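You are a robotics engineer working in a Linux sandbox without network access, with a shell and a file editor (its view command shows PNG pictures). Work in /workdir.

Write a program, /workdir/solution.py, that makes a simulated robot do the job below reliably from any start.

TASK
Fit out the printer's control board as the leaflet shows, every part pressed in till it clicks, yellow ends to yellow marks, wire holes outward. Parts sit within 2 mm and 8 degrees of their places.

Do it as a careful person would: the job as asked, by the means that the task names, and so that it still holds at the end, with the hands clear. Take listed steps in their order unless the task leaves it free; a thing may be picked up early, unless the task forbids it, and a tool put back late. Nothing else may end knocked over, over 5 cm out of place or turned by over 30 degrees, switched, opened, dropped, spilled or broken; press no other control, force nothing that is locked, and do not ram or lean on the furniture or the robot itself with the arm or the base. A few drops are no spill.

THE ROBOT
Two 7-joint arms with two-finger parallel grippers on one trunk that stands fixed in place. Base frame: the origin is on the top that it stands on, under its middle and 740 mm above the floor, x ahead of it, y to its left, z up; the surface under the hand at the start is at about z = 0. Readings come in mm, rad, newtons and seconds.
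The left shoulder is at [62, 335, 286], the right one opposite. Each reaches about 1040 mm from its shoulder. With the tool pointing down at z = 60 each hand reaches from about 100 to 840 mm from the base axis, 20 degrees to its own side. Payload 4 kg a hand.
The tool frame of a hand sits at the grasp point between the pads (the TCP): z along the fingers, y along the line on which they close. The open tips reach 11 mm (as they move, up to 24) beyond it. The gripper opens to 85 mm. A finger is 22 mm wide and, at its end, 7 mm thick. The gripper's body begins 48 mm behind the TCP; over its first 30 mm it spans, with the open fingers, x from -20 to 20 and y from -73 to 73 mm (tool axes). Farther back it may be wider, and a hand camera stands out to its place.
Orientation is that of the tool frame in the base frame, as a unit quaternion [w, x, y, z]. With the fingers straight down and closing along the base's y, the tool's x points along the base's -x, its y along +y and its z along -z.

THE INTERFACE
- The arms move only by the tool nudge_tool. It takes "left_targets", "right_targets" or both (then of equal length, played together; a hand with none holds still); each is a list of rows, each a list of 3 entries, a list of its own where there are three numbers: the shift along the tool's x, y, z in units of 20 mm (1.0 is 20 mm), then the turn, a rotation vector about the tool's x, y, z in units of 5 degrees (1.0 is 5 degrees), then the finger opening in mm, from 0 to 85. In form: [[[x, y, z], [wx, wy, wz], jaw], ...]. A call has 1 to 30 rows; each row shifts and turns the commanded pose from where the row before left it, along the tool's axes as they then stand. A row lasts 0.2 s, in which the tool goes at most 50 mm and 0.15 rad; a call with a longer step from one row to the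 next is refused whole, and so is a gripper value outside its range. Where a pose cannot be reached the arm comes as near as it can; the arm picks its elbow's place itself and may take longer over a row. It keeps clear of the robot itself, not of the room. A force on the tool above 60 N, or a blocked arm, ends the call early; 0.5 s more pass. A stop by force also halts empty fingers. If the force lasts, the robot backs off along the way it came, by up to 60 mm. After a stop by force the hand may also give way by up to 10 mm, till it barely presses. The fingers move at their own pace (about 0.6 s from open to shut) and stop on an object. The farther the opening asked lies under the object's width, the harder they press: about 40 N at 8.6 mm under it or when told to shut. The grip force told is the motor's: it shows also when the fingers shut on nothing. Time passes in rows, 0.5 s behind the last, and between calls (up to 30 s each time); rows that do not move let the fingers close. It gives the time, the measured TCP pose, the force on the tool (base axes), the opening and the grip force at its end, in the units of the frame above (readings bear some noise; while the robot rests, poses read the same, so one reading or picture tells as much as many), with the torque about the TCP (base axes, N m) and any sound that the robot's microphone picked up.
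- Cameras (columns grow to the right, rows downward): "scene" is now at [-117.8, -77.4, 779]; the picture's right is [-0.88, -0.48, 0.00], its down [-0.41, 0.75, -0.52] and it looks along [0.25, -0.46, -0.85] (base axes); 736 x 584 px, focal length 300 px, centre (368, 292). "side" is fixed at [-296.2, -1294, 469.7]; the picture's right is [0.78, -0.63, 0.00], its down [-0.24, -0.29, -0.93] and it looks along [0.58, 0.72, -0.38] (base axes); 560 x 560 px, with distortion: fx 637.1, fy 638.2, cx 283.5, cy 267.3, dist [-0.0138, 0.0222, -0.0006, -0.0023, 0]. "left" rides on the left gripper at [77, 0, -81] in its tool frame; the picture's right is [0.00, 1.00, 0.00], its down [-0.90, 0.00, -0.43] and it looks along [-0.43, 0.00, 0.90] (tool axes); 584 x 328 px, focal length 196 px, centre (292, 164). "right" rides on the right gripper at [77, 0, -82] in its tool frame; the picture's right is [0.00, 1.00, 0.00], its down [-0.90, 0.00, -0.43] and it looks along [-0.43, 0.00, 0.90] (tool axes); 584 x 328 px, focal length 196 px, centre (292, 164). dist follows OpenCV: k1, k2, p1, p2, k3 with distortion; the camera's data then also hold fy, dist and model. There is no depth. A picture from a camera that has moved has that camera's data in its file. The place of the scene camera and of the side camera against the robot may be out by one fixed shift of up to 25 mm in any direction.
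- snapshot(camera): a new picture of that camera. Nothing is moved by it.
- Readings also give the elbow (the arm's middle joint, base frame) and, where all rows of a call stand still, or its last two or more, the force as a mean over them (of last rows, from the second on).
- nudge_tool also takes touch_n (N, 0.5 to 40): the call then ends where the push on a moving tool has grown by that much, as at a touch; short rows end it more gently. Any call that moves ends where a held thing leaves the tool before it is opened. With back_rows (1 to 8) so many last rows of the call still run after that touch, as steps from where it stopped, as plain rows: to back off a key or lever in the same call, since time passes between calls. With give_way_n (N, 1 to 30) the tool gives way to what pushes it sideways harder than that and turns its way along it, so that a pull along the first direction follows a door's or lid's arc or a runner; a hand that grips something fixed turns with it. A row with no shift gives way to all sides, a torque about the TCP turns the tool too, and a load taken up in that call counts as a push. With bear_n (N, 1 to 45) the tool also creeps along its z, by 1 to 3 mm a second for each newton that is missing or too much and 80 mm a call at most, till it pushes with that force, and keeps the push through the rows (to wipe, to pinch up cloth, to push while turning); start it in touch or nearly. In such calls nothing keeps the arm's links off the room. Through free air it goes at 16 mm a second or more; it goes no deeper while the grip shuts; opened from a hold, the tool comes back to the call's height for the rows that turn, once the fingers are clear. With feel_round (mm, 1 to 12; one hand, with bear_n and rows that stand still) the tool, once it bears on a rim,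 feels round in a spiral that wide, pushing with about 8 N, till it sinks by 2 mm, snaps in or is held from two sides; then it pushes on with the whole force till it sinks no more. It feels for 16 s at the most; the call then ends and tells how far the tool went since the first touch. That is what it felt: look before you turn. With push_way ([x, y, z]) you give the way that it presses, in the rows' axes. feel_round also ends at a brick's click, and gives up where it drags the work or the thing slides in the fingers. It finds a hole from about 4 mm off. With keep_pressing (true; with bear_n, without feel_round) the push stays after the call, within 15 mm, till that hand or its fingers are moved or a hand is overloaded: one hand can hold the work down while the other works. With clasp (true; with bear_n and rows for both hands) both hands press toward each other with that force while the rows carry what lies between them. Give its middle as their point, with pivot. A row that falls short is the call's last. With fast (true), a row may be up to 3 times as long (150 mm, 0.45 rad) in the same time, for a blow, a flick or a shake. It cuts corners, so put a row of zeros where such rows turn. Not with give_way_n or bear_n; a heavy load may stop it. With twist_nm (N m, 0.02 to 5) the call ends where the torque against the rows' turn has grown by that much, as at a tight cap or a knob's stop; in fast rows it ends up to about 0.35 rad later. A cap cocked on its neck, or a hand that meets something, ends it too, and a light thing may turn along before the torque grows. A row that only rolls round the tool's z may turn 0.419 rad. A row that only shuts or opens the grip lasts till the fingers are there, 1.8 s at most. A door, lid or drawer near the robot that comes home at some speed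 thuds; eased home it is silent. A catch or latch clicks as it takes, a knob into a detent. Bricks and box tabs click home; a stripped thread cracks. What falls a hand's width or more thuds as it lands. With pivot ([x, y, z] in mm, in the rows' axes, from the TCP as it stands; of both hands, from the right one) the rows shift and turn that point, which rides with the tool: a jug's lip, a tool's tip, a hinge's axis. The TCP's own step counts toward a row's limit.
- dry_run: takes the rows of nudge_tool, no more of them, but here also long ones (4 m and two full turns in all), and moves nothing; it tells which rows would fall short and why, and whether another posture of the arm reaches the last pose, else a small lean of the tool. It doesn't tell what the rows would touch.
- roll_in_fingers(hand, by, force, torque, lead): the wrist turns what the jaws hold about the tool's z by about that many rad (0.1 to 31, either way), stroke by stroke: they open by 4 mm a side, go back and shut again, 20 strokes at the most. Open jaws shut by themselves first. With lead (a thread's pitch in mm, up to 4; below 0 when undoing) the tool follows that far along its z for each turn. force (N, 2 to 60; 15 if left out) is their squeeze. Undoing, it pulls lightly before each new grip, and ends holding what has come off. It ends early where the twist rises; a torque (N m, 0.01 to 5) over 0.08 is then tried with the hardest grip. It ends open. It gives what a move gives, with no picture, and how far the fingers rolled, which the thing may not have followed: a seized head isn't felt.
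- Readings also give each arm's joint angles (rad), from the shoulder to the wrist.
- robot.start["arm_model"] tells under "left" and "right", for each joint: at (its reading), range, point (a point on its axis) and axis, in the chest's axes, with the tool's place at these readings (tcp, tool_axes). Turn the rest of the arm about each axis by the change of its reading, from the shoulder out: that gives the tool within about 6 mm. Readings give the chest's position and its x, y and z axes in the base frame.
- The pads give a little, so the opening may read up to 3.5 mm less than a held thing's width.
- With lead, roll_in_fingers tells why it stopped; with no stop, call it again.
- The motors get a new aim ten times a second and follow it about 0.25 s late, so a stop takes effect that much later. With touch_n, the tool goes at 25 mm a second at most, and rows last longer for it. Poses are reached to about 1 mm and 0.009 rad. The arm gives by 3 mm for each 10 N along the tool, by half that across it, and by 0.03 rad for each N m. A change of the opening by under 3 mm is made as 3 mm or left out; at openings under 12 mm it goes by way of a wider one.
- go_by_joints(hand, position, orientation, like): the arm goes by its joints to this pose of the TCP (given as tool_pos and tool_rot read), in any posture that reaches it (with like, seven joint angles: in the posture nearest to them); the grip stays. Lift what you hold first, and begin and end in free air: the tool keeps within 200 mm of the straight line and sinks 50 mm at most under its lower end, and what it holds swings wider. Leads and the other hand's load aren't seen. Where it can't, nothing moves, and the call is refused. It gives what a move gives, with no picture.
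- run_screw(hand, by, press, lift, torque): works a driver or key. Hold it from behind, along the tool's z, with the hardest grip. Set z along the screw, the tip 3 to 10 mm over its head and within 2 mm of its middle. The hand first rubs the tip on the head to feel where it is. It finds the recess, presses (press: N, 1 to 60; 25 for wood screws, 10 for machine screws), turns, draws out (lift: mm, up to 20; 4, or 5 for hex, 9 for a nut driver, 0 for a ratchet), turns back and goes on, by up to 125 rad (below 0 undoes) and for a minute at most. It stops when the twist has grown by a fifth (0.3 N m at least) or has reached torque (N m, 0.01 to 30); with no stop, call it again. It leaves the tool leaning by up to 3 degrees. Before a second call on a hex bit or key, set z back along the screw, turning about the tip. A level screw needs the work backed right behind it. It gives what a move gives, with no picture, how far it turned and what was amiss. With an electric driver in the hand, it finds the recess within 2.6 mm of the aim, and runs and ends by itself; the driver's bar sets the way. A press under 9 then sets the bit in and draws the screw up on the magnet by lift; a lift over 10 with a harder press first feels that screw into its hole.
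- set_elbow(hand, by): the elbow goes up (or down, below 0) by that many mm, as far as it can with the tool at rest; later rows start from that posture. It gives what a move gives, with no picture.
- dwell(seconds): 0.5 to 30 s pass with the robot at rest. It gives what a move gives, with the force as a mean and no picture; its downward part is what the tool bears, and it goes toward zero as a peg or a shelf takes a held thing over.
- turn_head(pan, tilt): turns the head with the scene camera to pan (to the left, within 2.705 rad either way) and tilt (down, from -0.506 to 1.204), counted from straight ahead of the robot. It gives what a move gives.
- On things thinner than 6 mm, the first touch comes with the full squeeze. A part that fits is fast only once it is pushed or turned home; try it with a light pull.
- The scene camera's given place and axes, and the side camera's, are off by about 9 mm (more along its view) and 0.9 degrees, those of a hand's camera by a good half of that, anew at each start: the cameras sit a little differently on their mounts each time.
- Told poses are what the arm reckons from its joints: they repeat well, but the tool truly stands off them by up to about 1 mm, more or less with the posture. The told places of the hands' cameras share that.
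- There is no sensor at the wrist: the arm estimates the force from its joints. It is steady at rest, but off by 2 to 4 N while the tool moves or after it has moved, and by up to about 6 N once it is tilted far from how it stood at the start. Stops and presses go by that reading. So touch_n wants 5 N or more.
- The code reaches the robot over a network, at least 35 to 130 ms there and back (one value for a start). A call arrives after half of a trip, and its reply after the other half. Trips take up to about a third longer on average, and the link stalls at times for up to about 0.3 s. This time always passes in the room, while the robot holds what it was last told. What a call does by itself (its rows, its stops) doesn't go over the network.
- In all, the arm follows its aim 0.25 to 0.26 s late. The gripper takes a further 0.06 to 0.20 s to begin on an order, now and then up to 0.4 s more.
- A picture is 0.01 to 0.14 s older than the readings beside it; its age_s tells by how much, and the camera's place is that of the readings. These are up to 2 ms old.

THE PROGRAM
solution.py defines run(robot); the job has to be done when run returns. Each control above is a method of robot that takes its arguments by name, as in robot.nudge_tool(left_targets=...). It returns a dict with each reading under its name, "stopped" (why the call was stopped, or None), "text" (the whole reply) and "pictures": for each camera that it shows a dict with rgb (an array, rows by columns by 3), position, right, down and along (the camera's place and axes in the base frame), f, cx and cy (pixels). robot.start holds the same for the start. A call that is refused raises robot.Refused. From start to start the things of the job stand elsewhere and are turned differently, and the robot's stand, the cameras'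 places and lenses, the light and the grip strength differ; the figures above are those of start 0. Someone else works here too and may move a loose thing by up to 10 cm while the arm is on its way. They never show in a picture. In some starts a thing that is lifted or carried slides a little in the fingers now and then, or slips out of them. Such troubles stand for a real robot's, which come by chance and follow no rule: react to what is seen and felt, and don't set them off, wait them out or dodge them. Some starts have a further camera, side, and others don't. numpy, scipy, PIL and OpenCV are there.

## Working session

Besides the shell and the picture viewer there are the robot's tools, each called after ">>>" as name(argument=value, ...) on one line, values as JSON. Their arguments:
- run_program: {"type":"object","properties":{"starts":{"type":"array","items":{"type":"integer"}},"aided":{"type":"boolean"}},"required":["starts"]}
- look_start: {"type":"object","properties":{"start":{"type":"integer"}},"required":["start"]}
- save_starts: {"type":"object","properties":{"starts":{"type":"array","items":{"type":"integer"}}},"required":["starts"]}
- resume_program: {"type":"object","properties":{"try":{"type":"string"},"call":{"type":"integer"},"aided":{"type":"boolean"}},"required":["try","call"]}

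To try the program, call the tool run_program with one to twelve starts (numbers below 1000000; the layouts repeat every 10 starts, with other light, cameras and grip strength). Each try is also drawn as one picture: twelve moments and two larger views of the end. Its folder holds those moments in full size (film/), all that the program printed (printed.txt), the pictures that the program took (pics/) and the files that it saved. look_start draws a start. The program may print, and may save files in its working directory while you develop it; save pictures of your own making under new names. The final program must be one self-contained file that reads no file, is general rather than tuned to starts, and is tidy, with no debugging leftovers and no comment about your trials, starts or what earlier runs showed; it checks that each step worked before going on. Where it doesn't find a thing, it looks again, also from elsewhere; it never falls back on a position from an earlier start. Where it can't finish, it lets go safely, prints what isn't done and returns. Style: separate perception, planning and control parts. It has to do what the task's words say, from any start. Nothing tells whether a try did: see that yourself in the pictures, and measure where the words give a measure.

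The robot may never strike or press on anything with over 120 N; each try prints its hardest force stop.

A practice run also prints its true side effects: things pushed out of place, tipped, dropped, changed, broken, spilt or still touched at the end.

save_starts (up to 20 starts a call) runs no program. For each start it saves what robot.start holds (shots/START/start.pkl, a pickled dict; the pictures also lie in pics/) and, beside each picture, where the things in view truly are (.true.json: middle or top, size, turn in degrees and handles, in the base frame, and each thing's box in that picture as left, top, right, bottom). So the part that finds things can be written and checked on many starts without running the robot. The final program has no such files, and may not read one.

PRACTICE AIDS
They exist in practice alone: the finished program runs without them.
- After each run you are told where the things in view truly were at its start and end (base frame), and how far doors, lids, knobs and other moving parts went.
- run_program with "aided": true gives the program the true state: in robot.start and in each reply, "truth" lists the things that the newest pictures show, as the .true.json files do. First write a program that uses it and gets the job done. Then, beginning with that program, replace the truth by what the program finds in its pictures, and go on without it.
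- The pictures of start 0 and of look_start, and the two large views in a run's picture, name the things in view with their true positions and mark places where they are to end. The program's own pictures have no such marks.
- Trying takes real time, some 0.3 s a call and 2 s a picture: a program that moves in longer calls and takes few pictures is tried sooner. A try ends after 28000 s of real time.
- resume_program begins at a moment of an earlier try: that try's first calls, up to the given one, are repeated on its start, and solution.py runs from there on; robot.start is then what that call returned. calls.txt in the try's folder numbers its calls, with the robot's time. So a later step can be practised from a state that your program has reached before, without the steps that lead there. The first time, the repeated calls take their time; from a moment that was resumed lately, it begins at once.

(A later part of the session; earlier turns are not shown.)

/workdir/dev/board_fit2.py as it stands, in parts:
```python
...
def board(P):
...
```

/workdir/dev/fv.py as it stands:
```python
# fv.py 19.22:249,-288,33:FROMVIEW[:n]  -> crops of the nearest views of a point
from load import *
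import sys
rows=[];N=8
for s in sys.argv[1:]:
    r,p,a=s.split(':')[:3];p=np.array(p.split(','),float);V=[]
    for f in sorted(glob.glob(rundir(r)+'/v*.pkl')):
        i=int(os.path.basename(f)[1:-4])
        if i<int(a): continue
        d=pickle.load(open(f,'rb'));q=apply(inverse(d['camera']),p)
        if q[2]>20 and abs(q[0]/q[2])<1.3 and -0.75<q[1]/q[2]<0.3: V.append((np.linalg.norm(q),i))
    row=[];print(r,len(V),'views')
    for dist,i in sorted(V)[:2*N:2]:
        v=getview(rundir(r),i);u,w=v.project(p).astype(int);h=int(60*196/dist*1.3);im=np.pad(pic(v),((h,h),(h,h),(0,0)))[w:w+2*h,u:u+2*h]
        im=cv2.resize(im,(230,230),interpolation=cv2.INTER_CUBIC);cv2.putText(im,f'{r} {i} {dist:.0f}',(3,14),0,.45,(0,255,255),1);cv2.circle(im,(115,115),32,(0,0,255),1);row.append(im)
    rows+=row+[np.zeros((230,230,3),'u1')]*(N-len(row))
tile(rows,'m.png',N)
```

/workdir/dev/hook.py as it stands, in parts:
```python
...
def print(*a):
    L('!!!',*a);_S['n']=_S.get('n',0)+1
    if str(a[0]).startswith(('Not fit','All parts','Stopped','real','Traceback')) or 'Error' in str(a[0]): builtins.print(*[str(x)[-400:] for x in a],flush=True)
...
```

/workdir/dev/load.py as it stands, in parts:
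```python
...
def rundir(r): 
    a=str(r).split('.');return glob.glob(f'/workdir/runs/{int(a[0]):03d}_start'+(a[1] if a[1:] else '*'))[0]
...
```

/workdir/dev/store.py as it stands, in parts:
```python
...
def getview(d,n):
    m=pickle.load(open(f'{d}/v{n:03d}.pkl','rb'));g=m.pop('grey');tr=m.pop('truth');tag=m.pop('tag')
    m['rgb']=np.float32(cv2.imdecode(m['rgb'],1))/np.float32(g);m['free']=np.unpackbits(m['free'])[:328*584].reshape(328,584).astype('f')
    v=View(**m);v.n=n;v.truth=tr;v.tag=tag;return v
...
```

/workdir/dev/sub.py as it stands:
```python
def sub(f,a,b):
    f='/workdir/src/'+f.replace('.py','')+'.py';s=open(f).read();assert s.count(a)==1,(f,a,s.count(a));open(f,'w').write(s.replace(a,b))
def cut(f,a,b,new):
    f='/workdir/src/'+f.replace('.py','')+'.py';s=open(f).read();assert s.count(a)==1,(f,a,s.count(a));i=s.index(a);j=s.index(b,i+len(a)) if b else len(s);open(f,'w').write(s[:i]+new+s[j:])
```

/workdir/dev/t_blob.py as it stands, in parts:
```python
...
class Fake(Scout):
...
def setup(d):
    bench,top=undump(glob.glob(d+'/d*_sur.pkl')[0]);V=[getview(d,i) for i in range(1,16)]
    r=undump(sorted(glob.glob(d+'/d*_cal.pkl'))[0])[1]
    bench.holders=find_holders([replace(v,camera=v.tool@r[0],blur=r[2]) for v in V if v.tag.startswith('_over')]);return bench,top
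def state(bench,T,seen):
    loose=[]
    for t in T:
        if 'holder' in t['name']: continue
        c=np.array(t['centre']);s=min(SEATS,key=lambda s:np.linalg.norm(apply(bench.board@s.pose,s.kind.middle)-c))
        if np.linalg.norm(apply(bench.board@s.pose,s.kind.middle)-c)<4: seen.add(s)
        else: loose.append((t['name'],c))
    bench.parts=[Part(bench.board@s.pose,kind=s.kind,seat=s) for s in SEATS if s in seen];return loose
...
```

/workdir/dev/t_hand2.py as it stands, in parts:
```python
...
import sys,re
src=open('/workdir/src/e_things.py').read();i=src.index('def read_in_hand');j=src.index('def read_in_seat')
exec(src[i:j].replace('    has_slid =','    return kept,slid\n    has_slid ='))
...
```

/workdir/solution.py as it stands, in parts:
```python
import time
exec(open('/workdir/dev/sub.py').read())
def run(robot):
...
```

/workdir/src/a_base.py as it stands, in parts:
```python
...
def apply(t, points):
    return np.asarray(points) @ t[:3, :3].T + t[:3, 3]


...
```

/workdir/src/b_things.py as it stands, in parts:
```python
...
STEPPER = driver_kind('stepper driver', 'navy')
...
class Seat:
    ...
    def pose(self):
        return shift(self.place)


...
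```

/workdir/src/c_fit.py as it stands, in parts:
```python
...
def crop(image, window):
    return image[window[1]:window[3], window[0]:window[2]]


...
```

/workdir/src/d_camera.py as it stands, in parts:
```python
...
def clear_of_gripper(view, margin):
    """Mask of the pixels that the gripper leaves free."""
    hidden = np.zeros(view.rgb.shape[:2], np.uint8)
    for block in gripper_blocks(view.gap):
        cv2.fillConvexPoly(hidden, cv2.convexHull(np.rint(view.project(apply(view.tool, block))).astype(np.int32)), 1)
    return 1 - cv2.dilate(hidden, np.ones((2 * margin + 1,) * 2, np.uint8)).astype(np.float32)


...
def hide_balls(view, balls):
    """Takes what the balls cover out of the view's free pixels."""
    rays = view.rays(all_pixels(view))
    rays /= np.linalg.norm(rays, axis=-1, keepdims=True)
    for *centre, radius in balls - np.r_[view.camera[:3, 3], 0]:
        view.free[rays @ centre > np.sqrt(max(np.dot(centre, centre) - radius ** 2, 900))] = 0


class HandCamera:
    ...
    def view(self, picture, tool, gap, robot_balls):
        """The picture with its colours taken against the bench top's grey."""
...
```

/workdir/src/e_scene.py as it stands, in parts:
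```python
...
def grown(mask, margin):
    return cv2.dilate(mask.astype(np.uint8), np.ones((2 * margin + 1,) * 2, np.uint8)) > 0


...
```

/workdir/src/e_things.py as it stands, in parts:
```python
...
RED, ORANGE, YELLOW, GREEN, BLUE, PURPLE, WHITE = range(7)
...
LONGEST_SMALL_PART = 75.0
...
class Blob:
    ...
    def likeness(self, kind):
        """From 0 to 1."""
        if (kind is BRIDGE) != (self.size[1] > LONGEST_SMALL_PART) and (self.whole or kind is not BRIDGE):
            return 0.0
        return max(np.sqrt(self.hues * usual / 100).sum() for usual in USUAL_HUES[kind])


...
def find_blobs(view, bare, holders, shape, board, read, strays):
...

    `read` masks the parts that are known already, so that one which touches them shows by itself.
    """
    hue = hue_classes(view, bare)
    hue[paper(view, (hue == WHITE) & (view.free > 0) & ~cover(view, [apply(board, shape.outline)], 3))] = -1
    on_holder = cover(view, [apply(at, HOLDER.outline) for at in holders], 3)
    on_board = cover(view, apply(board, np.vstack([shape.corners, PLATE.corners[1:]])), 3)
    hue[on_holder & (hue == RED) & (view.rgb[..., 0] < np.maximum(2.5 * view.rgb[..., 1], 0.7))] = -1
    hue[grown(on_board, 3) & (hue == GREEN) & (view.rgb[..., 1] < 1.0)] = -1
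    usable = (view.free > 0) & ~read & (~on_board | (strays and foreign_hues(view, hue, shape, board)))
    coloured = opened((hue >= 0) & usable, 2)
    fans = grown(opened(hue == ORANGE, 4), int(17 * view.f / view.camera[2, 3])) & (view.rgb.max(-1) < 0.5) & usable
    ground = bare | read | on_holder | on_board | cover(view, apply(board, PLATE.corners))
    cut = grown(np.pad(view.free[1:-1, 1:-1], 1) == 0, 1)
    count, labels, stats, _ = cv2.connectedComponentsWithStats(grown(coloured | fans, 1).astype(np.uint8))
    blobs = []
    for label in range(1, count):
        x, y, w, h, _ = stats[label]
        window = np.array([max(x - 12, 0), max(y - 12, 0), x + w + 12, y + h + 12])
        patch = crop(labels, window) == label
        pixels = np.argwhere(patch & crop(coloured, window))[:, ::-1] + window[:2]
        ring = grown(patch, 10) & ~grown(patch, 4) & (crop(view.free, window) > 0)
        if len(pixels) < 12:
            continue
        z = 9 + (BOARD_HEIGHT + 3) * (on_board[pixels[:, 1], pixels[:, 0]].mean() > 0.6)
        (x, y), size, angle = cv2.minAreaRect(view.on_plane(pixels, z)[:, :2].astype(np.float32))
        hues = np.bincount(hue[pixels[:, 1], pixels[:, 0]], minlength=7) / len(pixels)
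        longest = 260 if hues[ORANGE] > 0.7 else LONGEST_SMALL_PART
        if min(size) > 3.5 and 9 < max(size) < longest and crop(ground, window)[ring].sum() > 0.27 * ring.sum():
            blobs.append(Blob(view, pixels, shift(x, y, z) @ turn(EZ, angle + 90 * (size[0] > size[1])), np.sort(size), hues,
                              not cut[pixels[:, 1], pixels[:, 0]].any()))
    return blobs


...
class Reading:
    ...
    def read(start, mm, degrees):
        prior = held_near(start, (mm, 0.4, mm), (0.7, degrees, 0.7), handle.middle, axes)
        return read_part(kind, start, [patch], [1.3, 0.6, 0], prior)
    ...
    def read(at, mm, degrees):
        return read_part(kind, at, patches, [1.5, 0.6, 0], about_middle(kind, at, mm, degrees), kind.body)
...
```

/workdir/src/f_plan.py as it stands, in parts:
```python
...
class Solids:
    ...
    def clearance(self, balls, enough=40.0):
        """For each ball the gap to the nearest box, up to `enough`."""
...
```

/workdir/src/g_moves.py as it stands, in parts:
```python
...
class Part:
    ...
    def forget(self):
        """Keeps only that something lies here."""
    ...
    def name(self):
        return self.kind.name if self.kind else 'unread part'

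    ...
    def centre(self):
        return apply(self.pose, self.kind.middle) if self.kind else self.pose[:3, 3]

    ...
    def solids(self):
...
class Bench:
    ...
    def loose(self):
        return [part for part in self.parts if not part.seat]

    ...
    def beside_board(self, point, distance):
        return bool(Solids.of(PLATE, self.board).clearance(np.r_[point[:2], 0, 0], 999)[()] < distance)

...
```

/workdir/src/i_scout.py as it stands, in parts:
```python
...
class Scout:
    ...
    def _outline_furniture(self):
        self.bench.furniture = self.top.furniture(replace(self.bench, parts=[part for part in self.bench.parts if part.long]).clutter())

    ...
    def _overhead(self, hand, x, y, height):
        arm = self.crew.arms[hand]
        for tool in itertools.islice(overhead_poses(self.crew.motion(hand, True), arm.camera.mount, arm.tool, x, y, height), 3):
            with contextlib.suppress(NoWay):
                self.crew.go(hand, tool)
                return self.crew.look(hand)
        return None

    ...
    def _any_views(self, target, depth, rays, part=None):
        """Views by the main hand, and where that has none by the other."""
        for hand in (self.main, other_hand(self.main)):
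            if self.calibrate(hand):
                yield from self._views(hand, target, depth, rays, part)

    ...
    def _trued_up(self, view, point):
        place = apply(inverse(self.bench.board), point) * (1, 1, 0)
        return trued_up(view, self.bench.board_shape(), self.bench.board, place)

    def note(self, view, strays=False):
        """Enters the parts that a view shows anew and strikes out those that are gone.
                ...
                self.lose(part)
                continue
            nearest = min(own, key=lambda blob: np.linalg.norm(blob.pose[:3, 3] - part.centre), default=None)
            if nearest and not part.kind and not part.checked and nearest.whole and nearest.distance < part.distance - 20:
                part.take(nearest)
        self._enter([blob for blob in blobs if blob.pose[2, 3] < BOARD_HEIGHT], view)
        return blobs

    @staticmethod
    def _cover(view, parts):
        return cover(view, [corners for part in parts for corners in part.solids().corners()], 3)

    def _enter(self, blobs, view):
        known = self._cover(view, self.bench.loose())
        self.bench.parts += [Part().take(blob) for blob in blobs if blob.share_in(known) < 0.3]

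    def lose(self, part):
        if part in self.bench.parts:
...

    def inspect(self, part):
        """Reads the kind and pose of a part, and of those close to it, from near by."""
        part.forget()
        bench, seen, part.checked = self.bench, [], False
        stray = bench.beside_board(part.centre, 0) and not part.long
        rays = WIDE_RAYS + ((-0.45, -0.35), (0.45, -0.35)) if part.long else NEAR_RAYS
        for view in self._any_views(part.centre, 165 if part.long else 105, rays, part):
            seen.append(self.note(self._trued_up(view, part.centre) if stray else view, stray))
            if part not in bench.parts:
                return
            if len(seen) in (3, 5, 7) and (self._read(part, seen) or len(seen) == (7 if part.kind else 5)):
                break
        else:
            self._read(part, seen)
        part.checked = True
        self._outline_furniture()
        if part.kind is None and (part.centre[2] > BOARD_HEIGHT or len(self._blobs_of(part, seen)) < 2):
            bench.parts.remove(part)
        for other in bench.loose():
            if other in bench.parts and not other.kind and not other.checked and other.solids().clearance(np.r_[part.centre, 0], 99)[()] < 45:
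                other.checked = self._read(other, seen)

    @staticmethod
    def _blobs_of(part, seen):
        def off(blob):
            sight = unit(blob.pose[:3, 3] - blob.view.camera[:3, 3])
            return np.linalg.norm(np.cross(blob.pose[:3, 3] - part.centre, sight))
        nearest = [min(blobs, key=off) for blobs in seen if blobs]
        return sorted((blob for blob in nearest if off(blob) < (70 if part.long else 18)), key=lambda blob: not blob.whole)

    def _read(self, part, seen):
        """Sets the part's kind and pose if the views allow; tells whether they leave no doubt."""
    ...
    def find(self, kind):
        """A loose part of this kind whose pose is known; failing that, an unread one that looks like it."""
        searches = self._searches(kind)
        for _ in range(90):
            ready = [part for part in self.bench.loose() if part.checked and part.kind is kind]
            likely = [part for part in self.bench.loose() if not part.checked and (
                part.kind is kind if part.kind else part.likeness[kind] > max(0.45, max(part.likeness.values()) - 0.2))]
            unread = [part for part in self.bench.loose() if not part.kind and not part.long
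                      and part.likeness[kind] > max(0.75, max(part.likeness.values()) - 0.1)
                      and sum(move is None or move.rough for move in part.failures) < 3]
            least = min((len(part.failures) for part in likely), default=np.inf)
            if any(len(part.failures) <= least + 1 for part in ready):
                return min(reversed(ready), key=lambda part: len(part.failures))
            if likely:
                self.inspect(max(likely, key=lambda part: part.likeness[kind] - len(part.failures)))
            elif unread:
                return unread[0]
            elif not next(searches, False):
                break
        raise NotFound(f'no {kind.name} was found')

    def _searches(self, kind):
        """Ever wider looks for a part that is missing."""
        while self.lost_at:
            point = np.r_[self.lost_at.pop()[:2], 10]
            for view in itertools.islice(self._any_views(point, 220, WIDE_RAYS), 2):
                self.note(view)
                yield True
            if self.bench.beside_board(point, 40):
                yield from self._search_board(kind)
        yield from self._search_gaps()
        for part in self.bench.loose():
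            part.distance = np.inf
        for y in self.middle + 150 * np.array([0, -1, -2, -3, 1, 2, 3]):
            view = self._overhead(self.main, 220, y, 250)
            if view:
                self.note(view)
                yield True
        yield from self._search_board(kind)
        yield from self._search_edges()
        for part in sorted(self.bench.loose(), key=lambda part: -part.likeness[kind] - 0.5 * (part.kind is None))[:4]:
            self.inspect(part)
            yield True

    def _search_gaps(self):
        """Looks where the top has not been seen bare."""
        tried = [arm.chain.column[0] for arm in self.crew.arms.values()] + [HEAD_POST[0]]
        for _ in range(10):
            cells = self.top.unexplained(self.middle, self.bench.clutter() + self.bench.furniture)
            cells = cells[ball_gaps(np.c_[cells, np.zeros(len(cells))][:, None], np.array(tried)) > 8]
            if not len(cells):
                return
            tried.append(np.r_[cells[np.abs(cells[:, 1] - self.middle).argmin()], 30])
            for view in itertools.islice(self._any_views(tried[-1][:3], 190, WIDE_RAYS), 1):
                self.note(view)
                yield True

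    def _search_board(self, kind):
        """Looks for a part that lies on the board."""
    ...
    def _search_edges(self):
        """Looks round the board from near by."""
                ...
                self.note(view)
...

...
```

```bash
cd /workdir; cat > /tmp/e.py <<'EOF'
exec(open('/workdir/dev/sub.py').read())
sub('g_moves',"clearance(np.r_[point[:2], 0, 0], 999)[()] < distance)","clearance(np.r_[point[:2], 2, 0], 999)[()] < distance)")
sub('i_scout',"bench.beside_board(part.centre, 0) and","bench.beside_board(part.centre, 1) and")
sub('e_things',"(hue == GREEN) & (view.rgb[..., 1] < 1.0)] = -1","(hue == GREEN) & (view.rgb[..., 1] - view.rgb[..., 2] < 0.4)] = -1")
sub('e_things',"""        longest = 260 if hues[ORANGE] > 0.7 else LONGEST_SMALL_PART
        if min(size) > 3.5 and 9 < max(size) < longest and crop(ground, window)[ring].sum() > 0.27 * ring.sum():""","""        longest, open_share = 260 if hues[ORANGE] > 0.7 else LONGEST_SMALL_PART, 0.55 if hues[WHITE] > 0.7 else 0.27
        if min(size) > 3.5 and 9 < max(size) < longest and crop(ground, window)[ring].sum() > open_share * ring.sum():""")
EOF
python3 /tmp/e.py; grep -n "^PLATE" -A3 src/b_things.py; sed -n 175,348p src/e_things.py
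cd dev; cat > t_insp.py <<'EOF'
# t_insp.py 19.22 firstview nviews : replays search_board + inspect offline
import sys
from t_blob import *
d=rundir(sys.argv[1]);i0=int(sys.argv[2]);n=int(sys.argv[3]);bench,top=setup(d);S=Fake(bench,top);seen=set()
for f in sorted(glob.glob(d+'/v*.pkl'))[14:i0]: loose=state(bench,pickle.load(open(f,'rb'))['truth'],seen)
print(loose)
v=S._trued_up(getview(d,i0),bench.board[:3,3]);S._enter([b for b in S.note(v,True) if b.likeness(STEPPER)>.65],v)
print([(p.centre,p.size) for p in bench.loose()])
p=max(bench.loose(),key=lambda p:p.centre[2]);S._outline_furniture=lambda:None
S._any_views=lambda *a:(getview(d,i) for i in range(i0+1,i0+1+n))
_r=recognise
import load
def rec(*a):
    R=_r(*a);print([(r.kind.name[:7],apply(r.pose,r.kind.middle),r.pose[2,:3],round(r.explained,2),round(r.cost)) for r in R]);return R
load.__dict__['recognise']=rec
S.inspect(p);print(p in bench.parts,p.kind and p.kind.name,p.centre,p.sure)
EOF
time python3 t_insp.py 19.22 166 5
```

```text
78:PLATE = Shape([Box('black', 0, 0, 150, 220, -25.6, -17.6)]
79-              + [Box('gold', x, y, 7, 7, -17.6, -1.6) for x in (-58, 58) for y in (-91, 91)])
80-HOLDER = Shape([Box('pink', 0, 0, 96, 180, 0, 13), mark('any', 0, 0, 80, 166, 13)])
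81-


def box_round(shape, at, margin):
    return apply(at, shape.outline + margin * (2 * CORNER_BITS - 1))


def same_pose(kind, a, b, mm=5, degrees=25):
    gaps = [apart(a @ shift(kind.middle), b @ turn(EZ, half) @ shift(kind.middle)) for half in (0, 180)[:1 + kind.reversible]]
    return any(gap[0] < mm and gap[1] < degrees for gap in gaps)


def about_middle(kind, at, mm, degrees):
    return held_near(at, mm, degrees, kind.middle)


def read_part(kind, at, patches, softens, prior, shape=None):
    views, windows, scenery = [p.view for p in patches], [p.window for p in patches], patches[0].scenery
    at, _, seen = fit_pose(shape or kind.shape, at, views, softens, prior, scenery, windows, true_colours=True)
    cost = sum(c.cost() + (p.empty * (1 - c.trust)).sum() * 0.3 for c, p in zip(seen, patches))
    own = [grown(c.nearness(len(scenery)) > 0, 1) * c.trust for c in seen]
    left = sum((np.log1p(c.error / 0.3 ** 2) * weight).sum() for c, weight in zip(seen, own))
    before = sum((p.empty * weight).sum() for p, weight in zip(patches, own))
    return Reading(kind, at, 1 - (left + 5) / (before + 5), cost)


def resting(kind, at, levels, degrees=9):
    """The pose laid flat on one of the levels, if it nearly rests there."""
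    rest = max(kind.rests, key=lambda r: r[2, :3] @ at[2, :3])
    if rest[2, :3] @ at[2, :3] < np.cos(np.radians(degrees)):
        return None
    flat = pose(Rotation.align_vectors([EZ], [at[:3, :3] @ rest[2, :3]])[0].as_matrix() @ at[:3, :3])
    middle, flat = apply(at, kind.middle), kind.set_down(flat)
    height = middle[2] - apply(flat, kind.middle)[2]
    level = min(levels, key=lambda z: abs(z - height))
    return shift(middle[0], middle[1], level) @ flat if abs(level - height) < 3.5 else None


def small_guesses(blobs, kinds, leaning):
    """A box round the part that the blobs show, (kind, pose) that it may have there, and by how much those may be out."""
    centre, widest = crossing(blobs), max(blobs, key=lambda blob: (blob.whole, -blob.size[1]))
    half = np.array([1, 1, 0.8]) * max(19, widest.size[1] / 2 + 4)
    guesses = []
    for kind in kinds:
        poses = [turn(EZ, yaw) @ rest for rest in kind.rests
                 for yaw in range(0, 180 if kind.reversible and abs(rest[2, 2]) > 0.9 else 360, 15)]
        if leaning:
            poses += [kind.set_down(pose(rot)) for rot in Rotation.random(700, random_state=1).as_matrix()]
        guesses += [(kind, shift(*centre[:2], leaning * max(0, centre[2] - apply(at, kind.middle)[2])) @ at) for at in poses]
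    outline = apply(shift(centre) @ pose(widest.pose[:3, :3]), half * (2 * CORNER_BITS - 1))
    return outline, guesses, 4.5 + max(0, widest.size[1] - 30) / 2


def bridge_guesses(blobs):
    """The same for the bridge, of which the views may show only one end."""
    frame, half = max(blobs, key=lambda blob: blob.size[1]).pose @ shift(0, 0, 7), BRIDGE.shape.outline[-1, 1]
    points = apply(inverse(frame), np.vstack([blob.view.on_plane(blob.pixels, frame[2, 3]) for blob in blobs]))
    first, last = np.sort(np.percentile(points[:, 1], (0.5, 99.5)) + (half, -half))
    frame = frame @ shift(np.median(points[:, 0]), (first + last) / 2, 0)
    slack = (last - first) / 2
    rests = [turn(EZ, -np.degrees(np.arctan2(-rest[0, 1], rest[1, 1]))) @ rest for rest in BRIDGE.rests if abs(rest[2, 1]) < 0.2]
    guesses = [(BRIDGE, frame @ shift(0, along, -frame[2, 3]) @ turn(EZ, yaw + half_turn) @ rest)
               for along in np.linspace(-slack, slack, int(slack / 8) + 2) for yaw in (-10, -5, 0, 5, 10)
               for rest in rests for half_turn in (0, 180)[:1 + (rest[2, 0] > 0.9)] if rest[2, 0] > -0.9]
    return apply(frame, (48, half + slack + 12, 22) * (2 * CORNER_BITS - 1)), guesses, 18


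def look_alikes(kind, at, levels, leaning):
    """The other poses in which the part's body would fill about the same box."""
    centre, size = kind.body.outline.mean(0), np.ptp(kind.body.outline, axis=0)
    poses = [at]
    for rot in Rotation.create_group('O').as_matrix():
        other = at @ shift(centre) @ pose(rot) @ shift(-centre)
        other = other if leaning else resting(kind, other, levels, 16)
        if other is not None and np.abs(np.abs(rot) @ size - size).max() < 5 and not any(same_pose(kind, other, p, 9) for p in poses):
            poses.append(other)
    return poses[1:]


def recognise(blobs, kinds, levels, leaning, scenery):
    """Readings of the part that the blobs show from several sides, the best first."""
    outline, guesses, reach = bridge_guesses(blobs) if kinds == [BRIDGE] else small_guesses(blobs, kinds, leaning)
    patches = [Patch(blob.view, outline, scenery) for blob in blobs]
    steps = np.linspace(-reach, reach, 7 if reach < 7 else 11)
    offsets = np.array([(x, y, 0) for x in steps for y in steps])
    rough = []
    for kind, at in guesses:
        scores = sum(patch.scores(kind.shape, at, offsets) for patch in patches[:3])
        rough.append((scores.max(), kind, shift(offsets[scores.argmax()]) @ at))
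    readings, tried = [], []
    for _, kind, at in sorted(rough, key=lambda guess: -guess[0]):
        if not any(kind is other and same_pose(kind, at, start, 8, 24) for other, start in tried):
            tried.append((kind, at))
            readings.append(read_part(kind, at, patches, [1.8, 0.9], about_middle(kind, at, (6, 6, 4), 12)))
            if len(tried) == (4 if kind is BRIDGE else 7 + 5 * leaning):
                break
    best = min(readings, key=lambda reading: reading.cost)
    for at in look_alikes(best.kind, best.pose, levels, leaning):
        readings.append(read_part(best.kind, at, patches, [1.5, 0.9], about_middle(best.kind, at, 3, 6)))
    final = []
    for reading in sorted(readings, key=lambda r: r.cost):
        if len(final) < 3 and not any(r.kind is reading.kind and same_pose(r.kind, r.pose, reading.pose) for r in final):
            final.append(polish(reading, patches, levels, leaning))
    return sorted(final, key=lambda reading: reading.cost)


def polish(reading, patches, levels, leaning):
    """The reading fitted finely: flat on a level if that suits the pictures about as well."""
    kind = reading.kind
    free = read_part(kind, reading.pose, patches, [0.5, 0], about_middle(kind, reading.pose, 4, 8))
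    flat = resting(kind, free.pose, levels)
    if flat is not None:
        flat = read_part(kind, flat, patches, [0.5, 0], about_middle(kind, flat, (4, 4, 0.3), (0.2, 0.2, 8)))
        if not leaning or flat.cost < 1.12 * free.cost:
            return flat
    return replace(free, cost=free.cost * (1.03 if leaning else 1.2))


def hole_evidence(kind, at, view):
    """Up to 1 where a view shows a terminal block's wire holes, or its plain back, as the pose has them; down to -1 if not."""
    sight = unit(apply(inverse(at), view.camera[:3, 3]) - kind.middle)
    if abs(sight[0]) < 0.25:
        return 0.0
    at = fit_pose(kind.shape, at, [view], [1.2, 0.5], about_middle(kind, at, 1.5, 1.5))[0]
    points = np.array([[(np.sign(sight[0]) * 6.8, box.y + dy, z) for box in kind.shape.boxes if box.material == 'hole'
                        for dy in (-0.7, 0, 0.7) for z in zs] for zs in ((4.3, 5.3, 6.3), (10.3, 11, 11.7))])
    points = apply(at, points)
    if not view.shows(points.reshape(-1, 3)).all():
        return 0.0
    holes, plain = cv2.remap(view.rgb.max(-1), view.project(points).astype(np.float32), None, cv2.INTER_LINEAR).mean(1)
    weight = np.clip((abs(sight[0]) - 0.2) / 0.4, 0, 1) * np.clip(plain / 0.3 - 0.5, 0, 1)
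    return float(np.sign(sight[0]) * np.clip((holes / plain - 0.8) / 0.14, -1, 1) * weight)


def confirm(kind, at, view, scenery):
    """The reading of a part from one near view, close to where it was found before and at the same height."""
    patch = Patch(view, box_round(kind.shape, at, 3), scenery)
    reading = read_part(kind, at, [patch], [1.5, 0.6, 0], about_middle(kind, at, (1, 1, 0.7), (0.2, 0.2, 1.5)))
    return replace(reading, pose=shift(0, 0, at[2, 3] - reading.pose[2, 3]) @ reading.pose)


def without(view, outlines, margin):
    """The view with what these convex things cover left out."""
    return replace(view, free=view.free * ~cover(view, outlines, margin))


def locate_board(shape, board, view, place):
    """The board's pose as one near view shows it, fitted round one place on it."""
    window = view.window(apply(board, place + (70, 70, 10) * (2 * CORNER_BITS - 1)), 0)
    prior = held_near(board, (1.5, 1.5, 0.8), (0.15, 0.15, 0.4), place)
    return fit_pose(shape, board, [view], [1.8, 0.6, 0], prior, windows=[window], true_colours=True)[0]


def trued_up(view, shape, board, place):
    """The view with its camera moved so that the board shows just where it is known to be."""
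    return replace(view, camera=board @ inverse(locate_board(shape, board, view, place)) @ view.camera)


def read_in_hand(kind, handle, held, view):
    """The reading of a held part over plain ground, in the tool frame. It may have slid and turned between the pads."""
    at, axes = view.tool @ held, view.tool[:3, :3]
    pivot = apply(at, handle.middle)
    patch = Patch(replace(view, dim=0.4), box_round(kind.shape, at, 7), core=[apply(at, kind.hull)])

    def read(start, mm, degrees):
        prior = held_near(start, (mm, 0.4, mm), (0.7, degrees, 0.7), handle.middle, axes)
        return read_part(kind, start, [patch], [1.3, 0.6, 0], prior)
    slides = np.arange(-10, 10.1, 0.5)[:, None] * (axes @ (0.45, 0, 0.9))
    starts = [at]
    for degrees in (-12, 0, 12):
        turned = shift(pivot) @ turn(axes[:, 1], degrees) @ shift(-pivot) @ at
        starts.append(shift(slides[patch.scores(kind.shape, turned, slides).argmax()]) @ turned)
    kept = read(at, 0.7, 1.5)
    slid = min((read(start, 2, 4) for start in starts), key=lambda reading: reading.cost * (1 + apart(at, reading.pose)[1] / 100))
    has_slid = slid.cost < 0.66 * kept.cost and slid.explained > 0.6 and not same_pose(kind, slid.pose, at, 1.2, 90)
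[('stepper driver', array([ 250., -291.,   33.])), ('blade fuse', array([ 148., -395.,    3.])), ('blade fuse', array([127., -42.,   3.])), ('blade fuse', array([  96., -395.,    3.])), ('wide terminal block', array([  98., -122.,    7.])), ('wide terminal block', array([ 450., -563.,    7.])), ('narrow terminal block', array([ 389., -181.,    6.])), ('narrow terminal block', array([ 355., -655.,    6.])), ('plug-in relay', array([ 133., -190.,    8.])), ('radio module', array([ 160., -656.,    8.])), ('fan bridge', array([ 334., -499.,   20.]))]
[(array([ 386.11, -186.57,    9.  ]), array([22.16, 30.98])), (array([ 107.15, -398.45,    9.  ]), array([12.09, 23.69])), (array([ 149.06, -396.13,    9.  ]), array([13.05, 19.84])), (array([ 341.74, -455.73,    9.  ]), array([47.01, 97.97])), (array([ 249.75, -293.34,   37.6 ]), array([24.67, 25.14]))]
[('stepper', array([ 250.29, -290.65,   32.96]), array([ 0.  , -0.98, -0.17]), np.float32(0.56), 6201), ('stepper', array([ 250.41, -290.63,   32.97]), array([ 0.  , -0.98, -0.17]), np.float32(0.56), 6203), ('stepper', array([ 249.42, -287.31,   33.41]), array([-0.16,  0.98, -0.12]), np.float32(0.47), 6992)]
True stepper driver [ 250.29 -290.65   32.96] True
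real	0m28.710s
user	0m24.939s
sys	0m0.647s
```

```bash
cd /workdir; cat > /tmp/e.py <<'EOF'
exec(open('/workdir/dev/sub.py').read())
cut('i_scout','    def _searches','    def _search_gaps','''    def _searches(self, kind):
        """Ever wider looks for a part that is missing."""
        points = []
        while self.lost_at:
            points.append(np.r_[self.lost_at.pop()[:2], 10])
            for view in itertools.islice(self._any_views(points[-1], 220, WIDE_RAYS), 2):
                self.note(view)
                yield True
            if self.bench.beside_board(points[-1], 40):
                yield from self._search_board(kind)
        yield from self._search_gaps()
        for part in self.bench.loose():
            part.distance = np.inf
        for y in self.middle + 150 * np.array([0, -1, -2, -3, 1, 2, 3]):
            view = self._overhead(self.main, 220, y, 250)
            if view:
                self.note(view)
                yield True

        def promise(part):
            near = any(part.solids().clearance(np.r_[point, 0], 999)[()] < 80 for point in points)
            return part.likeness[kind] + 0.5 * near - part.checked
        suspects = sorted(self.bench.loose(), key=promise, reverse=True)
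        yield from self._search_among(suspects[:3])
        yield from self._search_board(kind)
        yield from self._search_edges()
        yield from self._search_among(suspects[3:])

    def _search_among(self, parts):
        """Reads these parts, since one of them may have been taken for something else, or hide a second one."""
        for part in parts:
            if part in self.bench.parts:
                self.inspect(part)
                yield True

''')
sub('i_scout',"""            seen.append(self.note(self._trued_up(view, part.centre) if stray else view, stray))
            if part not in bench.parts:""","""            view = self._trued_up(view, part.centre) if stray else view
            seen.append(self.note(view, stray))
            if part not in bench.parts:""")
sub('i_scout',"""        part.checked = True
        self._outline_furniture()
""","""        part.checked = True
        if part.sure:
            self.note(view)
        self._outline_furniture()
""")
sub('i_scout',"for _ in range(90):","for _ in range(120):")
EOF
python3 /tmp/e.py; cd dev; grep -n "TRUE.*extruder\|MOVE.*extruder\|!!!" ../runs/019_start25/log.txt | cut -c1-170 | head -40; grep -n "REC\|!!!" ../runs/019_start29/log.txt | cut -c1-200 | head -50
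```

```text
350:!!! Z2: the right hand lost its part
507:  REC d054_rec [85, 86, 87]  [ -58.7 -203.5    7.1] up [-0.   1.  -0.2] [('extruder', 0.69, 1489), ('extruder', 0.56, 2093), ('extruder', 0.56, 2606)] 2.5s TRUE extru
508: MOVE d055_plan E extruder driver [ -58.7 -203.5    7.1] right h2 tilt 24>24 cost 12.0 [3.6 3.8] [  72.8 -597.3] 3.4s pad [ 6.2  0.  20.7]
516:  CONF d056_conf 88 [-0.8  0.  -0. ] 0.3deg expl 0.68 TRUE extruder driver d[ 0.5  0.5 -0.1] yaw142.0 tilt100
519:  CONF d057_conf 89 [-0.1  0.1 -0. ] 0.4deg expl 0.71 TRUE extruder driver d[ 0.6  0.4 -0.1] yaw142.0 tilt100
531:  HAND d058_hand 90 [-0.2 -0.2  0.3  0.  -0.1  0.2] expl 0.79 0.2s TRUE extruder driver d[-1.8  0.2 -0.2] yaw-17.0 tilt100
536:  CONF d059_conf 91 [-0.3  0.3  0. ] 0.3deg expl 0.28 TRUE extruder driver d[-0.3 -0.4 -0.3] yaw-16.0 tilt100
544:  REC d060_rec [92, 93, 94]  [  66.7 -596.3    7.1] up [-0.   1.  -0.2] [('extruder', 0.61, 4733), ('extruder', 0.56, 5383), ('extruder', 0.61, 6134)] 3.8s TRUE extru
545: MOVE d061_plan E extruder driver [  66.7 -596.3    7.1] right h0 tilt 64>36 cost 7.1 [2.6 4. ] [ 332. -524.] 1.5s pad [-4.6  0.  26.5]
554:  CONF d062_conf 95 [-0.1  0.7 -0. ] 0.1deg expl 0.68 TRUE extruder driver d[ 0.3 -0.3 -0.1] yaw-16.0 tilt100
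557:  CONF d063_conf 96 [ 0.2 -0.3  0. ] 0.2deg expl 0.75 TRUE extruder driver d[ 0.1 -0.  -0.1] yaw-16.0 tilt100
566:  HAND d064_hand 97 [ 0.2 -0.   0.2 -0.2  0.2  0.3] expl 0.76 0.2s TRUE extruder driver d[-0.5 -0.   0.3] yaw76.0 tilt2
571:  CONF d065_conf 98 [ 0.2 -0.3 -0. ] 1.0deg expl 0.76 TRUE extruder driver d[-1.3 -0.1  0. ] yaw76.0 tilt0
572: MOVE d066_plan E extruder driver [ 332.3 -524.9   11. ] right h1 tilt 0>0 cost 0.6 [4. 4.] SEAT 0.3s pad [-0.2 -0.  21.3]
580:  CONF d067_conf 99 [-1.2 -0.   0. ] 0.6deg expl 0.54 TRUE extruder driver d[-0.1 -0.1  0. ] yaw76.0 tilt0
583:  CONF d068_conf 100 [0.1 0.1 0. ] 1.1deg expl 0.48 TRUE extruder driver d[-0.2 -0.2  0. ] yaw76.0 tilt0
589:!!! E: the right hand lost its part
822:!!! E: no extruder driver was found
1042:!!! E: no extruder driver was found
1541:!!! FAN: the right hand lost its part
1920:!!! FAN: no narrow terminal block was found
2180:!!! FAN: no narrow terminal block was found
2348:!!! Not fitted: E (extruder driver), FAN (narrow terminal block)
2349:!!! real 7 troubles 2330s cpu 332s sim 3718s views 496 calls 2010 mem 355
78:  REC d004_rec [13, 14, 15]  [ 395.3 -116.7   11. ] up [ 0.  0. -1.] [('stepper ', 0.75, 10788), ('extruder', 0.68, 11254), ('stepper ', 0.67, 11400)] 3.1s TRUE stepper driver d[-0.3 -1.3  0. ] yaw
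88:  REC d005_rec [16, 17, 18]  [ 151.2 -113.9    7.2] up [-0.   1.  -0.2] [('extruder', 0.68, 7747), ('extruder', 0.63, 8222), ('extruder', 0.54, 9066)] 4.1s TRUE extruder driver d[-0.2 -0.1 -0.2] ya
105:!!! E: the right hand lost its part
116:  REC d009_rec [21, 22, 23] lean [ 329.2 -255.6   11. ] up [-0. -0. -1.] [('stepper ', 0.58, 13287), ('stepper ', 0.53, 13529), ('stepper ', 0.52, 13991)] 13.1s TRUE stepper driver d[-0.2  0.6  0.
122:  REC d010_rec [21, 22, 23, 24, 25] lean [ 328.8 -256.    10.9] up [ 0. -0. -1.] [('stepper ', 0.59, 12753), ('stepper ', 0.52, 13242), ('extruder', 0.49, 13327)] 13.4s TRUE stepper driver d[0.2 1
130:  REC d011_rec [21, 22, 23, 24, 25, 26, 27] lean [ 329.2 -256.    11.1] up [ 0. -0. -1.] [('stepper ', 0.58, 21159), ('stepper ', 0.52, 21795), ('extruder', 0.5, 21902)] 15.7s TRUE stepper driver 
131:  REC d012_rec [21, 22, 23, 24, 25, 26, 27]  [ 384.7 -252.1    7.2] up [1. 0. 0.] [('wide ter', 0.68, 19238), ('wide ter', 0.61, 26757), ('wide ter', 0.6, 27514)] 4.5s TRUE wide terminal block d[ 
151:  REC d013_rec [28, 29, 30]  [ 334.1 -340.     9.7] up [-1.  -0.  -0.1] [('extruder', 0.54, 4838), ('extruder', 0.39, 5835), ('extruder', 0.33, 6328)] 2.8s TRUE extruder driver d[-0.1  0.   0.3] y
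213:  REC d024_rec [39, 40, 41]  [ 354.4 -332.6   10.8] up [-0.  0.  1.] [('extruder', 0.56, 3656), ('extruder', 0.34, 5142), ('extruder', 0.38, 6102)] 2.8s TRUE extruder driver d[0.6 0.6 0.2] yaw-30.
315:  REC d035_rec [51, 52, 53]  [  45.3 -499.4    7.3] up [-0.   1.  -0.2] [('stepper ', 0.61, 1922), ('stepper ', 0.55, 2384), ('stepper ', 0.6, 2887)] 2.1s TRUE stepper driver d[-1.3 -1.6 -0.3] yaw
360:!!! Z2: the stepper driver did not click in
383:  REC d041_rec [61, 63]  [ 354.8 -382.    11.1] up [-0.  0. -1.] [('stepper ', 0.83, 1134), ('extruder', 0.81, 1237), ('stepper ', 0.81, 1283)] 2.4s TRUE stepper driver d[ 0.2 -0.  -0.1] yaw-30.0 
388:  REC d042_rec [61, 63, 64, 65]  [ 354.6 -381.7   11.1] up [-0.  0. -1.] [('stepper ', 0.78, 2844), ('extruder', 0.75, 3142), ('stepper ', 0.75, 3202)] 3.9s TRUE stepper driver d[ 0.4 -0.3 -0.1] y
434:!!! Z2: the left hand lost its part
460:  REC d048_rec [74, 76, 77, 75]  [ 71.4 -86.3   7.3] up [-0.  -1.  -0.2] [('stepper ', 0.51, 2738), ('stepper ', 0.46, 3024), ('stepper ', 0.46, 3749)] 2.8s TRUE stepper driver d[ 2.6  1.3 -0.3] y
482:!!! Z2: the left hand lost its part
498:  REC d052_rec [81, 82, 83]  [336.  -83.    7.2] up [-0.   1.  -0.2] [('stepper ', 0.59, 6037), ('stepper ', 0.49, 6870), ('stepper ', 0.49, 8529)] 4.4s TRUE stepper driver d[ 0.  -0.  -0.2] yaw-1
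578:!!! Z2: the stepper driver did not click in
593:  REC d064_rec [96, 97, 95] lean [ 174.5 -354.1   24. ] up [-0.  0. -1.] [('stepper ', 0.8, 1819), ('extruder', 0.76, 1966), ('stepper ', 0.77, 2004)] 6.7s TRUE stepper driver d[ 2.5  2.1 -0. ] ya
677:!!! Z1: the stepper driver did not click in
694:  REC d076_rec [109, 110, 111] lean [ 243.5 -349.1   16.1] up [-0.  0.  1.] [('radio mo', 0.64, 5222), ('radio mo', 0.44, 6760), ('radio mo', 0.41, 6796)] 8.8s TRUE radio module d[-0.5 -0.9 -0.1] 
695:  REC d077_rec [110, 111]  [ 211.8 -303.5   16.4] up [ 1.  -0.1  0.1] [('10 A fus', -0.44, 1260), ('10 A fus', -3.66, 1418), ('10 A fus', -4.66, 1421)] 0.6s TRUE radio module d[ 31.2 -46.5  -0.4] 
696:  REC d078_rec [110, 111] lean [ 214.8 -295.3   15.1] up [-0.9 -0.3  0.4] [('10 A fus', -0.17, 1080), ('10 A fus', -0.19, 1081), ('10 A fus', -0.28, 1081)] 1.5s TRUE radio module d[ 28.2 -54.7   0
708:  REC d079_rec [112, 113, 114]  [346.6  12.6   2.3] up [0.  1.  0.1] [('15 A fus', 0.75, 3528), ('15 A fus', 0.64, 4482), ('15 A fus', 0.31, 6876)] 2.7s TRUE blade fuse d[0.4 0.4 0.7] yaw165.0 til
719:  REC d080_rec [115, 116, 117]  [ 355.2 -333.1    7.1] up [ 0.   1.  -0.2] [('stepper ', 0.7, 3195), ('stepper ', 0.58, 4362), ('stepper ', 0.63, 4984)] 3.6s TRUE stepper driver d[ 0.8  0.1 -0.1] 
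773:!!! Z1: the stepper driver did not click in
799:  REC d088_rec [127, 128, 129]  [379.4 -66.9   7.2] up [ 0.   1.  -0.2] [('stepper ', 0.76, 4976), ('stepper ', 0.63, 6372), ('stepper ', 0.73, 7193)] 3.3s TRUE stepper driver d[ 0.6 -1.1 -0.2] ya
851:  REC d093_rec [135, 136, 137]  [ 354.8 -332.5    7.1] up [ 0.   1.  -0.2] [('stepper ', 0.73, 2911), ('stepper ', 0.62, 4021), ('stepper ', 0.66, 4702)] 3.3s TRUE stepper driver d[ 0.2 -0.5 -0.1]
877:  REC d095_rec [138, 139, 140]  [ 380.1 -116.1    7.3] up [ 0.   1.  -0.2] [('stepper ', 0.61, 5544), ('stepper ', 0.54, 6361), ('stepper ', 0.59, 8113)] 3.1s TRUE stepper driver d[ 0.9  0.1 -0.3]
1319:  REC d105_rec [226, 227, 228]  [334.3 141.5   6.7] up [ 1.  0. -0.] [('wide ter', 0.85, 3090), ('wide ter', 0.76, 5547), ('wide ter', 0.75, 5768)] 1.9s TRUE wide terminal block d[-0.3 -0.5  0.3]
1358:  REC d106_rec [235, 236, 237, 238]  [305.6  76.    6.1] up [-0. -1.  0.] [('narrow t', 0.78, 4527), ('narrow t', 0.76, 4776), ('narrow t', 0.73, 6147)] 3.6s TRUE narrow terminal block d[ 0.4 -1.
1378:  REC d107_rec [239, 240, 241]  [  43.9 -253.3    2.4] up [-0.  -1.   0.1] [('20 A fus', 0.55, 2292), ('20 A fus', 0.65, 2484), ('extruder', 0.51, 2809)] 1.4s TRUE blade fuse d[0.1 1.3 0.6] yaw-1
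1379:!!! X: no stepper driver was found
1552:  REC d108_rec [275, 276, 277] lean [ 242.6 -350.3   16. ] up [0. 0. 1.] [('radio mo', 0.57, 6439), ('radio mo', 0.39, 8610), ('radio mo', 0.3, 8960)] 9.0s TRUE radio module d[ 0.4  0.3 -0. ] yaw
1564:  REC d109_rec [278, 279, 280]  [347.   13.    2.3] up [0.  1.  0.1] [('15 A fus', 0.69, 3759), ('15 A fus', 0.65, 3987), ('15 A fus', 0.44, 6945)] 2.2s TRUE blade fuse d[-0.  -0.   0.7] yaw165.0
1574:  REC d110_rec [281, 282, 283]  [141.6 207.1   7.9] up [-0.  1. -0.] [('relay', 0.82, 2579), ('relay', 0.8, 2912), ('relay', 0.79, 2986)] 1.9s TRUE plug-in relay d[-0.6 -0.1  0.1] yaw74.0 tilt90
1599:!!! X: no stepper driver was found
1618:!!! 20A: no grasp was found for the 20 A fuse
1640:  REC d116_rec [291, 292, 293]  [  44.5 -253.6    2.4] up [-0.  -1.   0.1] [('20 A fus', 0.58, 2588), ('20 A fus', 0.66, 2860), ('extruder', 0.45, 3631)] 1.4s TRUE blade fuse d[-0.5  1.6  0.6] ya
1644:!!! 20A: no grasp was found for the 20 A fuse
1663:  REC d120_rec [294, 295, 296]  [  44.5 -253.5    2.4] up [0.  1.  0.1] [('20 A fus', 0.56, 2583), ('20 A fus', 0.65, 2831), ('extruder', 0.43, 3647)] 1.4s TRUE blade fuse d[-0.5  1.5  0.6] yaw-1
1667:!!! 20A: no grasp was found for the 20 A fuse
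1693:  REC d124_rec [297, 298, 299]  [  44.4 -253.6    2.5] up [-0.   1.   0.1] [('20 A fus', 0.56, 2738), ('20 A fus', 0.66, 2967), ('extruder', 0.41, 3861)] 1.3s TRUE blade fuse d[-0.4  1.6  0.5] ya
1697:!!! 20A: no grasp was found for the 20 A fuse
1716:  REC d128_rec [300, 301, 302]  [  44.3 -253.5    2.5] up [0.  1.  0.1] [('20 A fus', 0.57, 2544), ('20 A fus', 0.67, 2669), ('extruder', 0.43, 3664)] 1.5s TRUE blade fuse d[-0.3  1.5  0.5] yaw-1
1720:!!! 20A: no grasp was found for the 20 A fuse
1744:  REC d132_rec [303, 304, 305]  [  44.  -253.5    2.4] up [0.  1.  0.1] [('20 A fus', 0.57, 2680), ('20 A fus', 0.64, 2934), ('extruder', 0.45, 3673)] 1.4s TRUE blade fuse d[0.  1.5 0.6] yaw-162.
1748:!!! 20A: no grasp was found for the 20 A fuse
1828:  REC d145_rec [315, 316, 317]  [ 251.3 -605.     2.4] up [-0.   1.   0.1] [('10 A fus', 0.75, 2724), ('10 A fus', 0.67, 3381), ('10 A fus', 0.47, 5702)] 1.3s TRUE blade fuse d[-0.3  1.   0.6] ya
1971:!!! RADIO: the left hand lost its part
```

```bash
cd /workdir/dev; cat > t_insp.py <<'EOF'
# t_insp.py 19.22 x,y views : replays inspect offline
import sys
from t_blob import *
d=rundir(sys.argv[1]);at=np.array(eval(sys.argv[2]));V=eval(sys.argv[3]);bench,top=setup(d);S=Fake(bench,top);seen=set()
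for f in sorted(glob.glob(d+'/v*.pkl'))[14:V[0]]: loose=state(bench,pickle.load(open(f,'rb'))['truth'],seen)
print([l for l in loose if np.linalg.norm(l[1][:2]-at)<130])
def gv(i):
    v=getview(d,i);v.free=clear_of_gripper(v,3);col=lambda y:[(62,y,z,47) for z in range(0,150,21)]+[(62,y,z,58) for z in (185,235,286)]
    hide_balls(v,np.vstack([col(335),col(-335),HEAD_POST]).astype(float));return v
S.note(gv(V[0]))
def near(): print('  parts',[(p.name[:8],p.centre.round(),p.size.round(),p.checked,max(p.likeness,key=p.likeness.get).name[:7]) for p in bench.loose() if np.linalg.norm(p.centre[:2]-at)<130])
S._outline_furniture=lambda:None
S._any_views=lambda *a:(gv(i) for i in V)
_r=recognise
import load
def rec(*a):
    R=_r(*a);print([(r.kind.name[:7],apply(r.pose,r.kind.middle).round(1),r.pose[2,:3].round(1),round(float(r.explained),2),round(r.cost)) for r in R]);return R
load.__dict__['recognise']=rec
for k in range(2):
    near();c=[p for p in bench.loose() if not p.checked and np.linalg.norm(p.centre[:2]-at)<110]
    if c: p=min(c,key=lambda p:np.linalg.norm(p.centre[:2]-at));S.inspect(p);print(p in bench.parts,p.name,p.centre,p.sure)
near()
EOF
python3 t_insp.py 19.29 50,-260 [239,240,241]; python3 fv.py 19.25:295,-862,7:100 | head -30
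```

```text
[('stepper driver', array([  61., -268.,    7.])), ('blade fuse', array([  44., -252.,    3.]))]
  parts [('unread p', array([  53., -257.,    9.]), array([23., 39.]), False, '20 A fu')]
[('20 A fu', array([  43.5, -253.4,    2.5]), array([-0. ,  1. ,  0.1]), 0.55, 5641), ('20 A fu', array([  49.9, -250.4,    5.8]), array([-0. , -1. , -0.1]), 0.61, 6612), ('extrude', array([  49.7, -255.5,    5.5]), array([-1. ,  0.1,  0.2]), 0.4, 7358)]
[('20 A fu', array([  43.5, -253.4,    2.5]), array([ 0. , -1. ,  0.1]), 0.55, 5634), ('20 A fu', array([  50. , -250.3,    5.9]), array([-0. ,  1. , -0.1]), 0.62, 5660), ('extrude', array([  49.7, -255.5,    5.5]), array([-1. ,  0.1,  0.2]), 0.4, 6316)]
False 20 A fuse [  43.54 -253.39    2.49] True
  parts [('unread p', array([  20., -364.,    9.]), array([ 7., 44.]), False, 'relay'), ('20 A fus', array([  44., -253.,    2.]), array([24., 25.]), False, '20 A fu')]
[('20 A fu', array([  43.5, -253.4,    2.5]), array([-0. ,  1. ,  0.1]), 0.55, 5641), ('20 A fu', array([  49.9, -250.4,    5.8]), array([-0. , -1. , -0.1]), 0.61, 6612), ('extrude', array([  49.7, -255.5,    5.5]), array([-1. ,  0.1,  0.2]), 0.4, 7358)]
[('20 A fu', array([  43.5, -253.4,    2.5]), array([ 0. , -1. ,  0.1]), 0.55, 5634), ('20 A fu', array([  50. , -250.3,    5.9]), array([-0. ,  1. , -0.1]), 0.62, 5660), ('extrude', array([  49.7, -255.5,    5.5]), array([-1. ,  0.1,  0.2]), 0.4, 6316)]
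False 20 A fuse [  43.54 -253.39    2.49] True
  parts [('unread p', array([  20., -364.,    9.]), array([ 7., 44.]), False, 'relay'), ('20 A fus', array([  44., -253.,    2.]), array([24., 25.]), False, '20 A fu')]
19.25 34 views
```

```bash
cd /workdir; cat > /tmp/e.py <<'EOF'
exec(open('/workdir/dev/sub.py').read())
cut('i_scout','    def inspect','    @staticmethod\n    def _blobs_of','''    def inspect(self, part):
        """Reads the kind and pose of a part, and of those close to it, from near by."""
        part.forget()
        bench, views, seen = self.bench, [], []
        stray = bench.beside_board(part.centre, 1) and not part.long
        rays = WIDE_RAYS + ((-0.45, -0.35), (0.45, -0.35)) if part.long else NEAR_RAYS
        for view in self._any_views(part.centre, 165 if part.long else 105, rays, part):
            views.append(self._trued_up(view, part.centre) if stray else view)
            seen.append(self.note(views[-1], stray))
            if part not in bench.parts:
                return
            if len(seen) in (3, 5, 7) and (self._read(part, seen) or len(seen) == (7 if part.kind else 5)):
                break
        else:
            self._read(part, seen)
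        part.checked = True
        self._outline_furniture()
        if part.kind:
            seen = [self.note(view, stray) for view in views]
        elif part.centre[2] > BOARD_HEIGHT or len(self._blobs_of(part, seen)) < 2:
            bench.parts.remove(part)
        for other in bench.loose():
            if other in bench.parts and not other.kind and not other.checked and other.solids().clearance(np.r_[part.centre, 0], 99)[()] < 45:
                other.checked = self._read(other, seen)

''')
sub('e_things',"""    count, labels, stats, _ = cv2.connectedComponentsWithStats(grown(coloured | fans, 1).astype(np.uint8))
    blobs = []""","""    count, labels, stats, _ = cv2.connectedComponentsWithStats(grown(coloured | fans, 1).astype(np.uint8))
    blobs, view = [], replace(view, free=view.free * ~read)""")
sub('e_things',"ground = bare | read | on_holder","ground = bare | on_holder")
EOF
python3 /tmp/e.py; cd dev; python3 t_insp.py 19.29 50,-260 [239,240,241]; cat fv.py; python3 fv.py 19.25:295,-862,7:100
```

```text
[('stepper driver', array([  61., -268.,    7.])), ('blade fuse', array([  44., -252.,    3.]))]
  parts [('unread p', array([  53., -257.,    9.]), array([23., 39.]), False, '20 A fu')]
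[('20 A fu', array([  43.5, -253.4,    2.5]), array([-0. ,  1. ,  0.1]), 0.55, 5641), ('20 A fu', array([  49.9, -250.4,    5.8]), array([-0. , -1. , -0.1]), 0.61, 6612), ('extrude', array([  49.7, -255.5,    5.5]), array([-1. ,  0.1,  0.2]), 0.4, 7358)]
True 20 A fuse [  43.54 -253.39    2.49] True
  parts [('20 A fus', array([  44., -253.,    2.]), array([27., 43.]), True, '20 A fu'), ('unread p', array([  20., -364.,    9.]), array([ 7., 44.]), False, 'relay')]
False unread part [  19.86 -363.5     9.  ] False
  parts [('20 A fus', array([  44., -253.,    2.]), array([27., 43.]), True, '20 A fu')]
# fv.py 19.22:249,-288,33:FROMVIEW[:n]  -> crops of the nearest views of a point
from load import *
import sys
rows=[];N=8
for s in sys.argv[1:]:
    r,p,a=s.split(':')[:3];p=np.array(p.split(','),float);V=[]
    for f in sorted(glob.glob(rundir(r)+'/v*.pkl')):
        i=int(os.path.basename(f)[1:-4])
        if i<int(a): continue
        d=pickle.load(open(f,'rb'));q=apply(inverse(d['camera']),p)
        if q[2]>20 and abs(q[0]/q[2])<1.3 and -0.75<q[1]/q[2]<0.3: V.append((np.linalg.norm(q),i))
    row=[];print(r,len(V),'views')
    for dist,i in sorted(V)[:2*N:2]:
        v=getview(rundir(r),i);u,w=v.project(p).astype(int);h=int(60*196/dist*1.3);im=np.pad(pic(v),((h,h),(h,h),(0,0)))[w:w+2*h,u:u+2*h]
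        im=cv2.resize(im,(230,230),interpolation=cv2.INTER_CUBIC);cv2.putText(im,f'{r} {i} {dist:.0f}',(3,14),0,.45,(0,255,255),1);cv2.circle(im,(115,115),32,(0,0,255),1);row.append(im)
    rows+=row+[np.zeros((230,230,3),'u1')]*(N-len(row))
tile(rows,'m.png',N)
19.25 34 views
```

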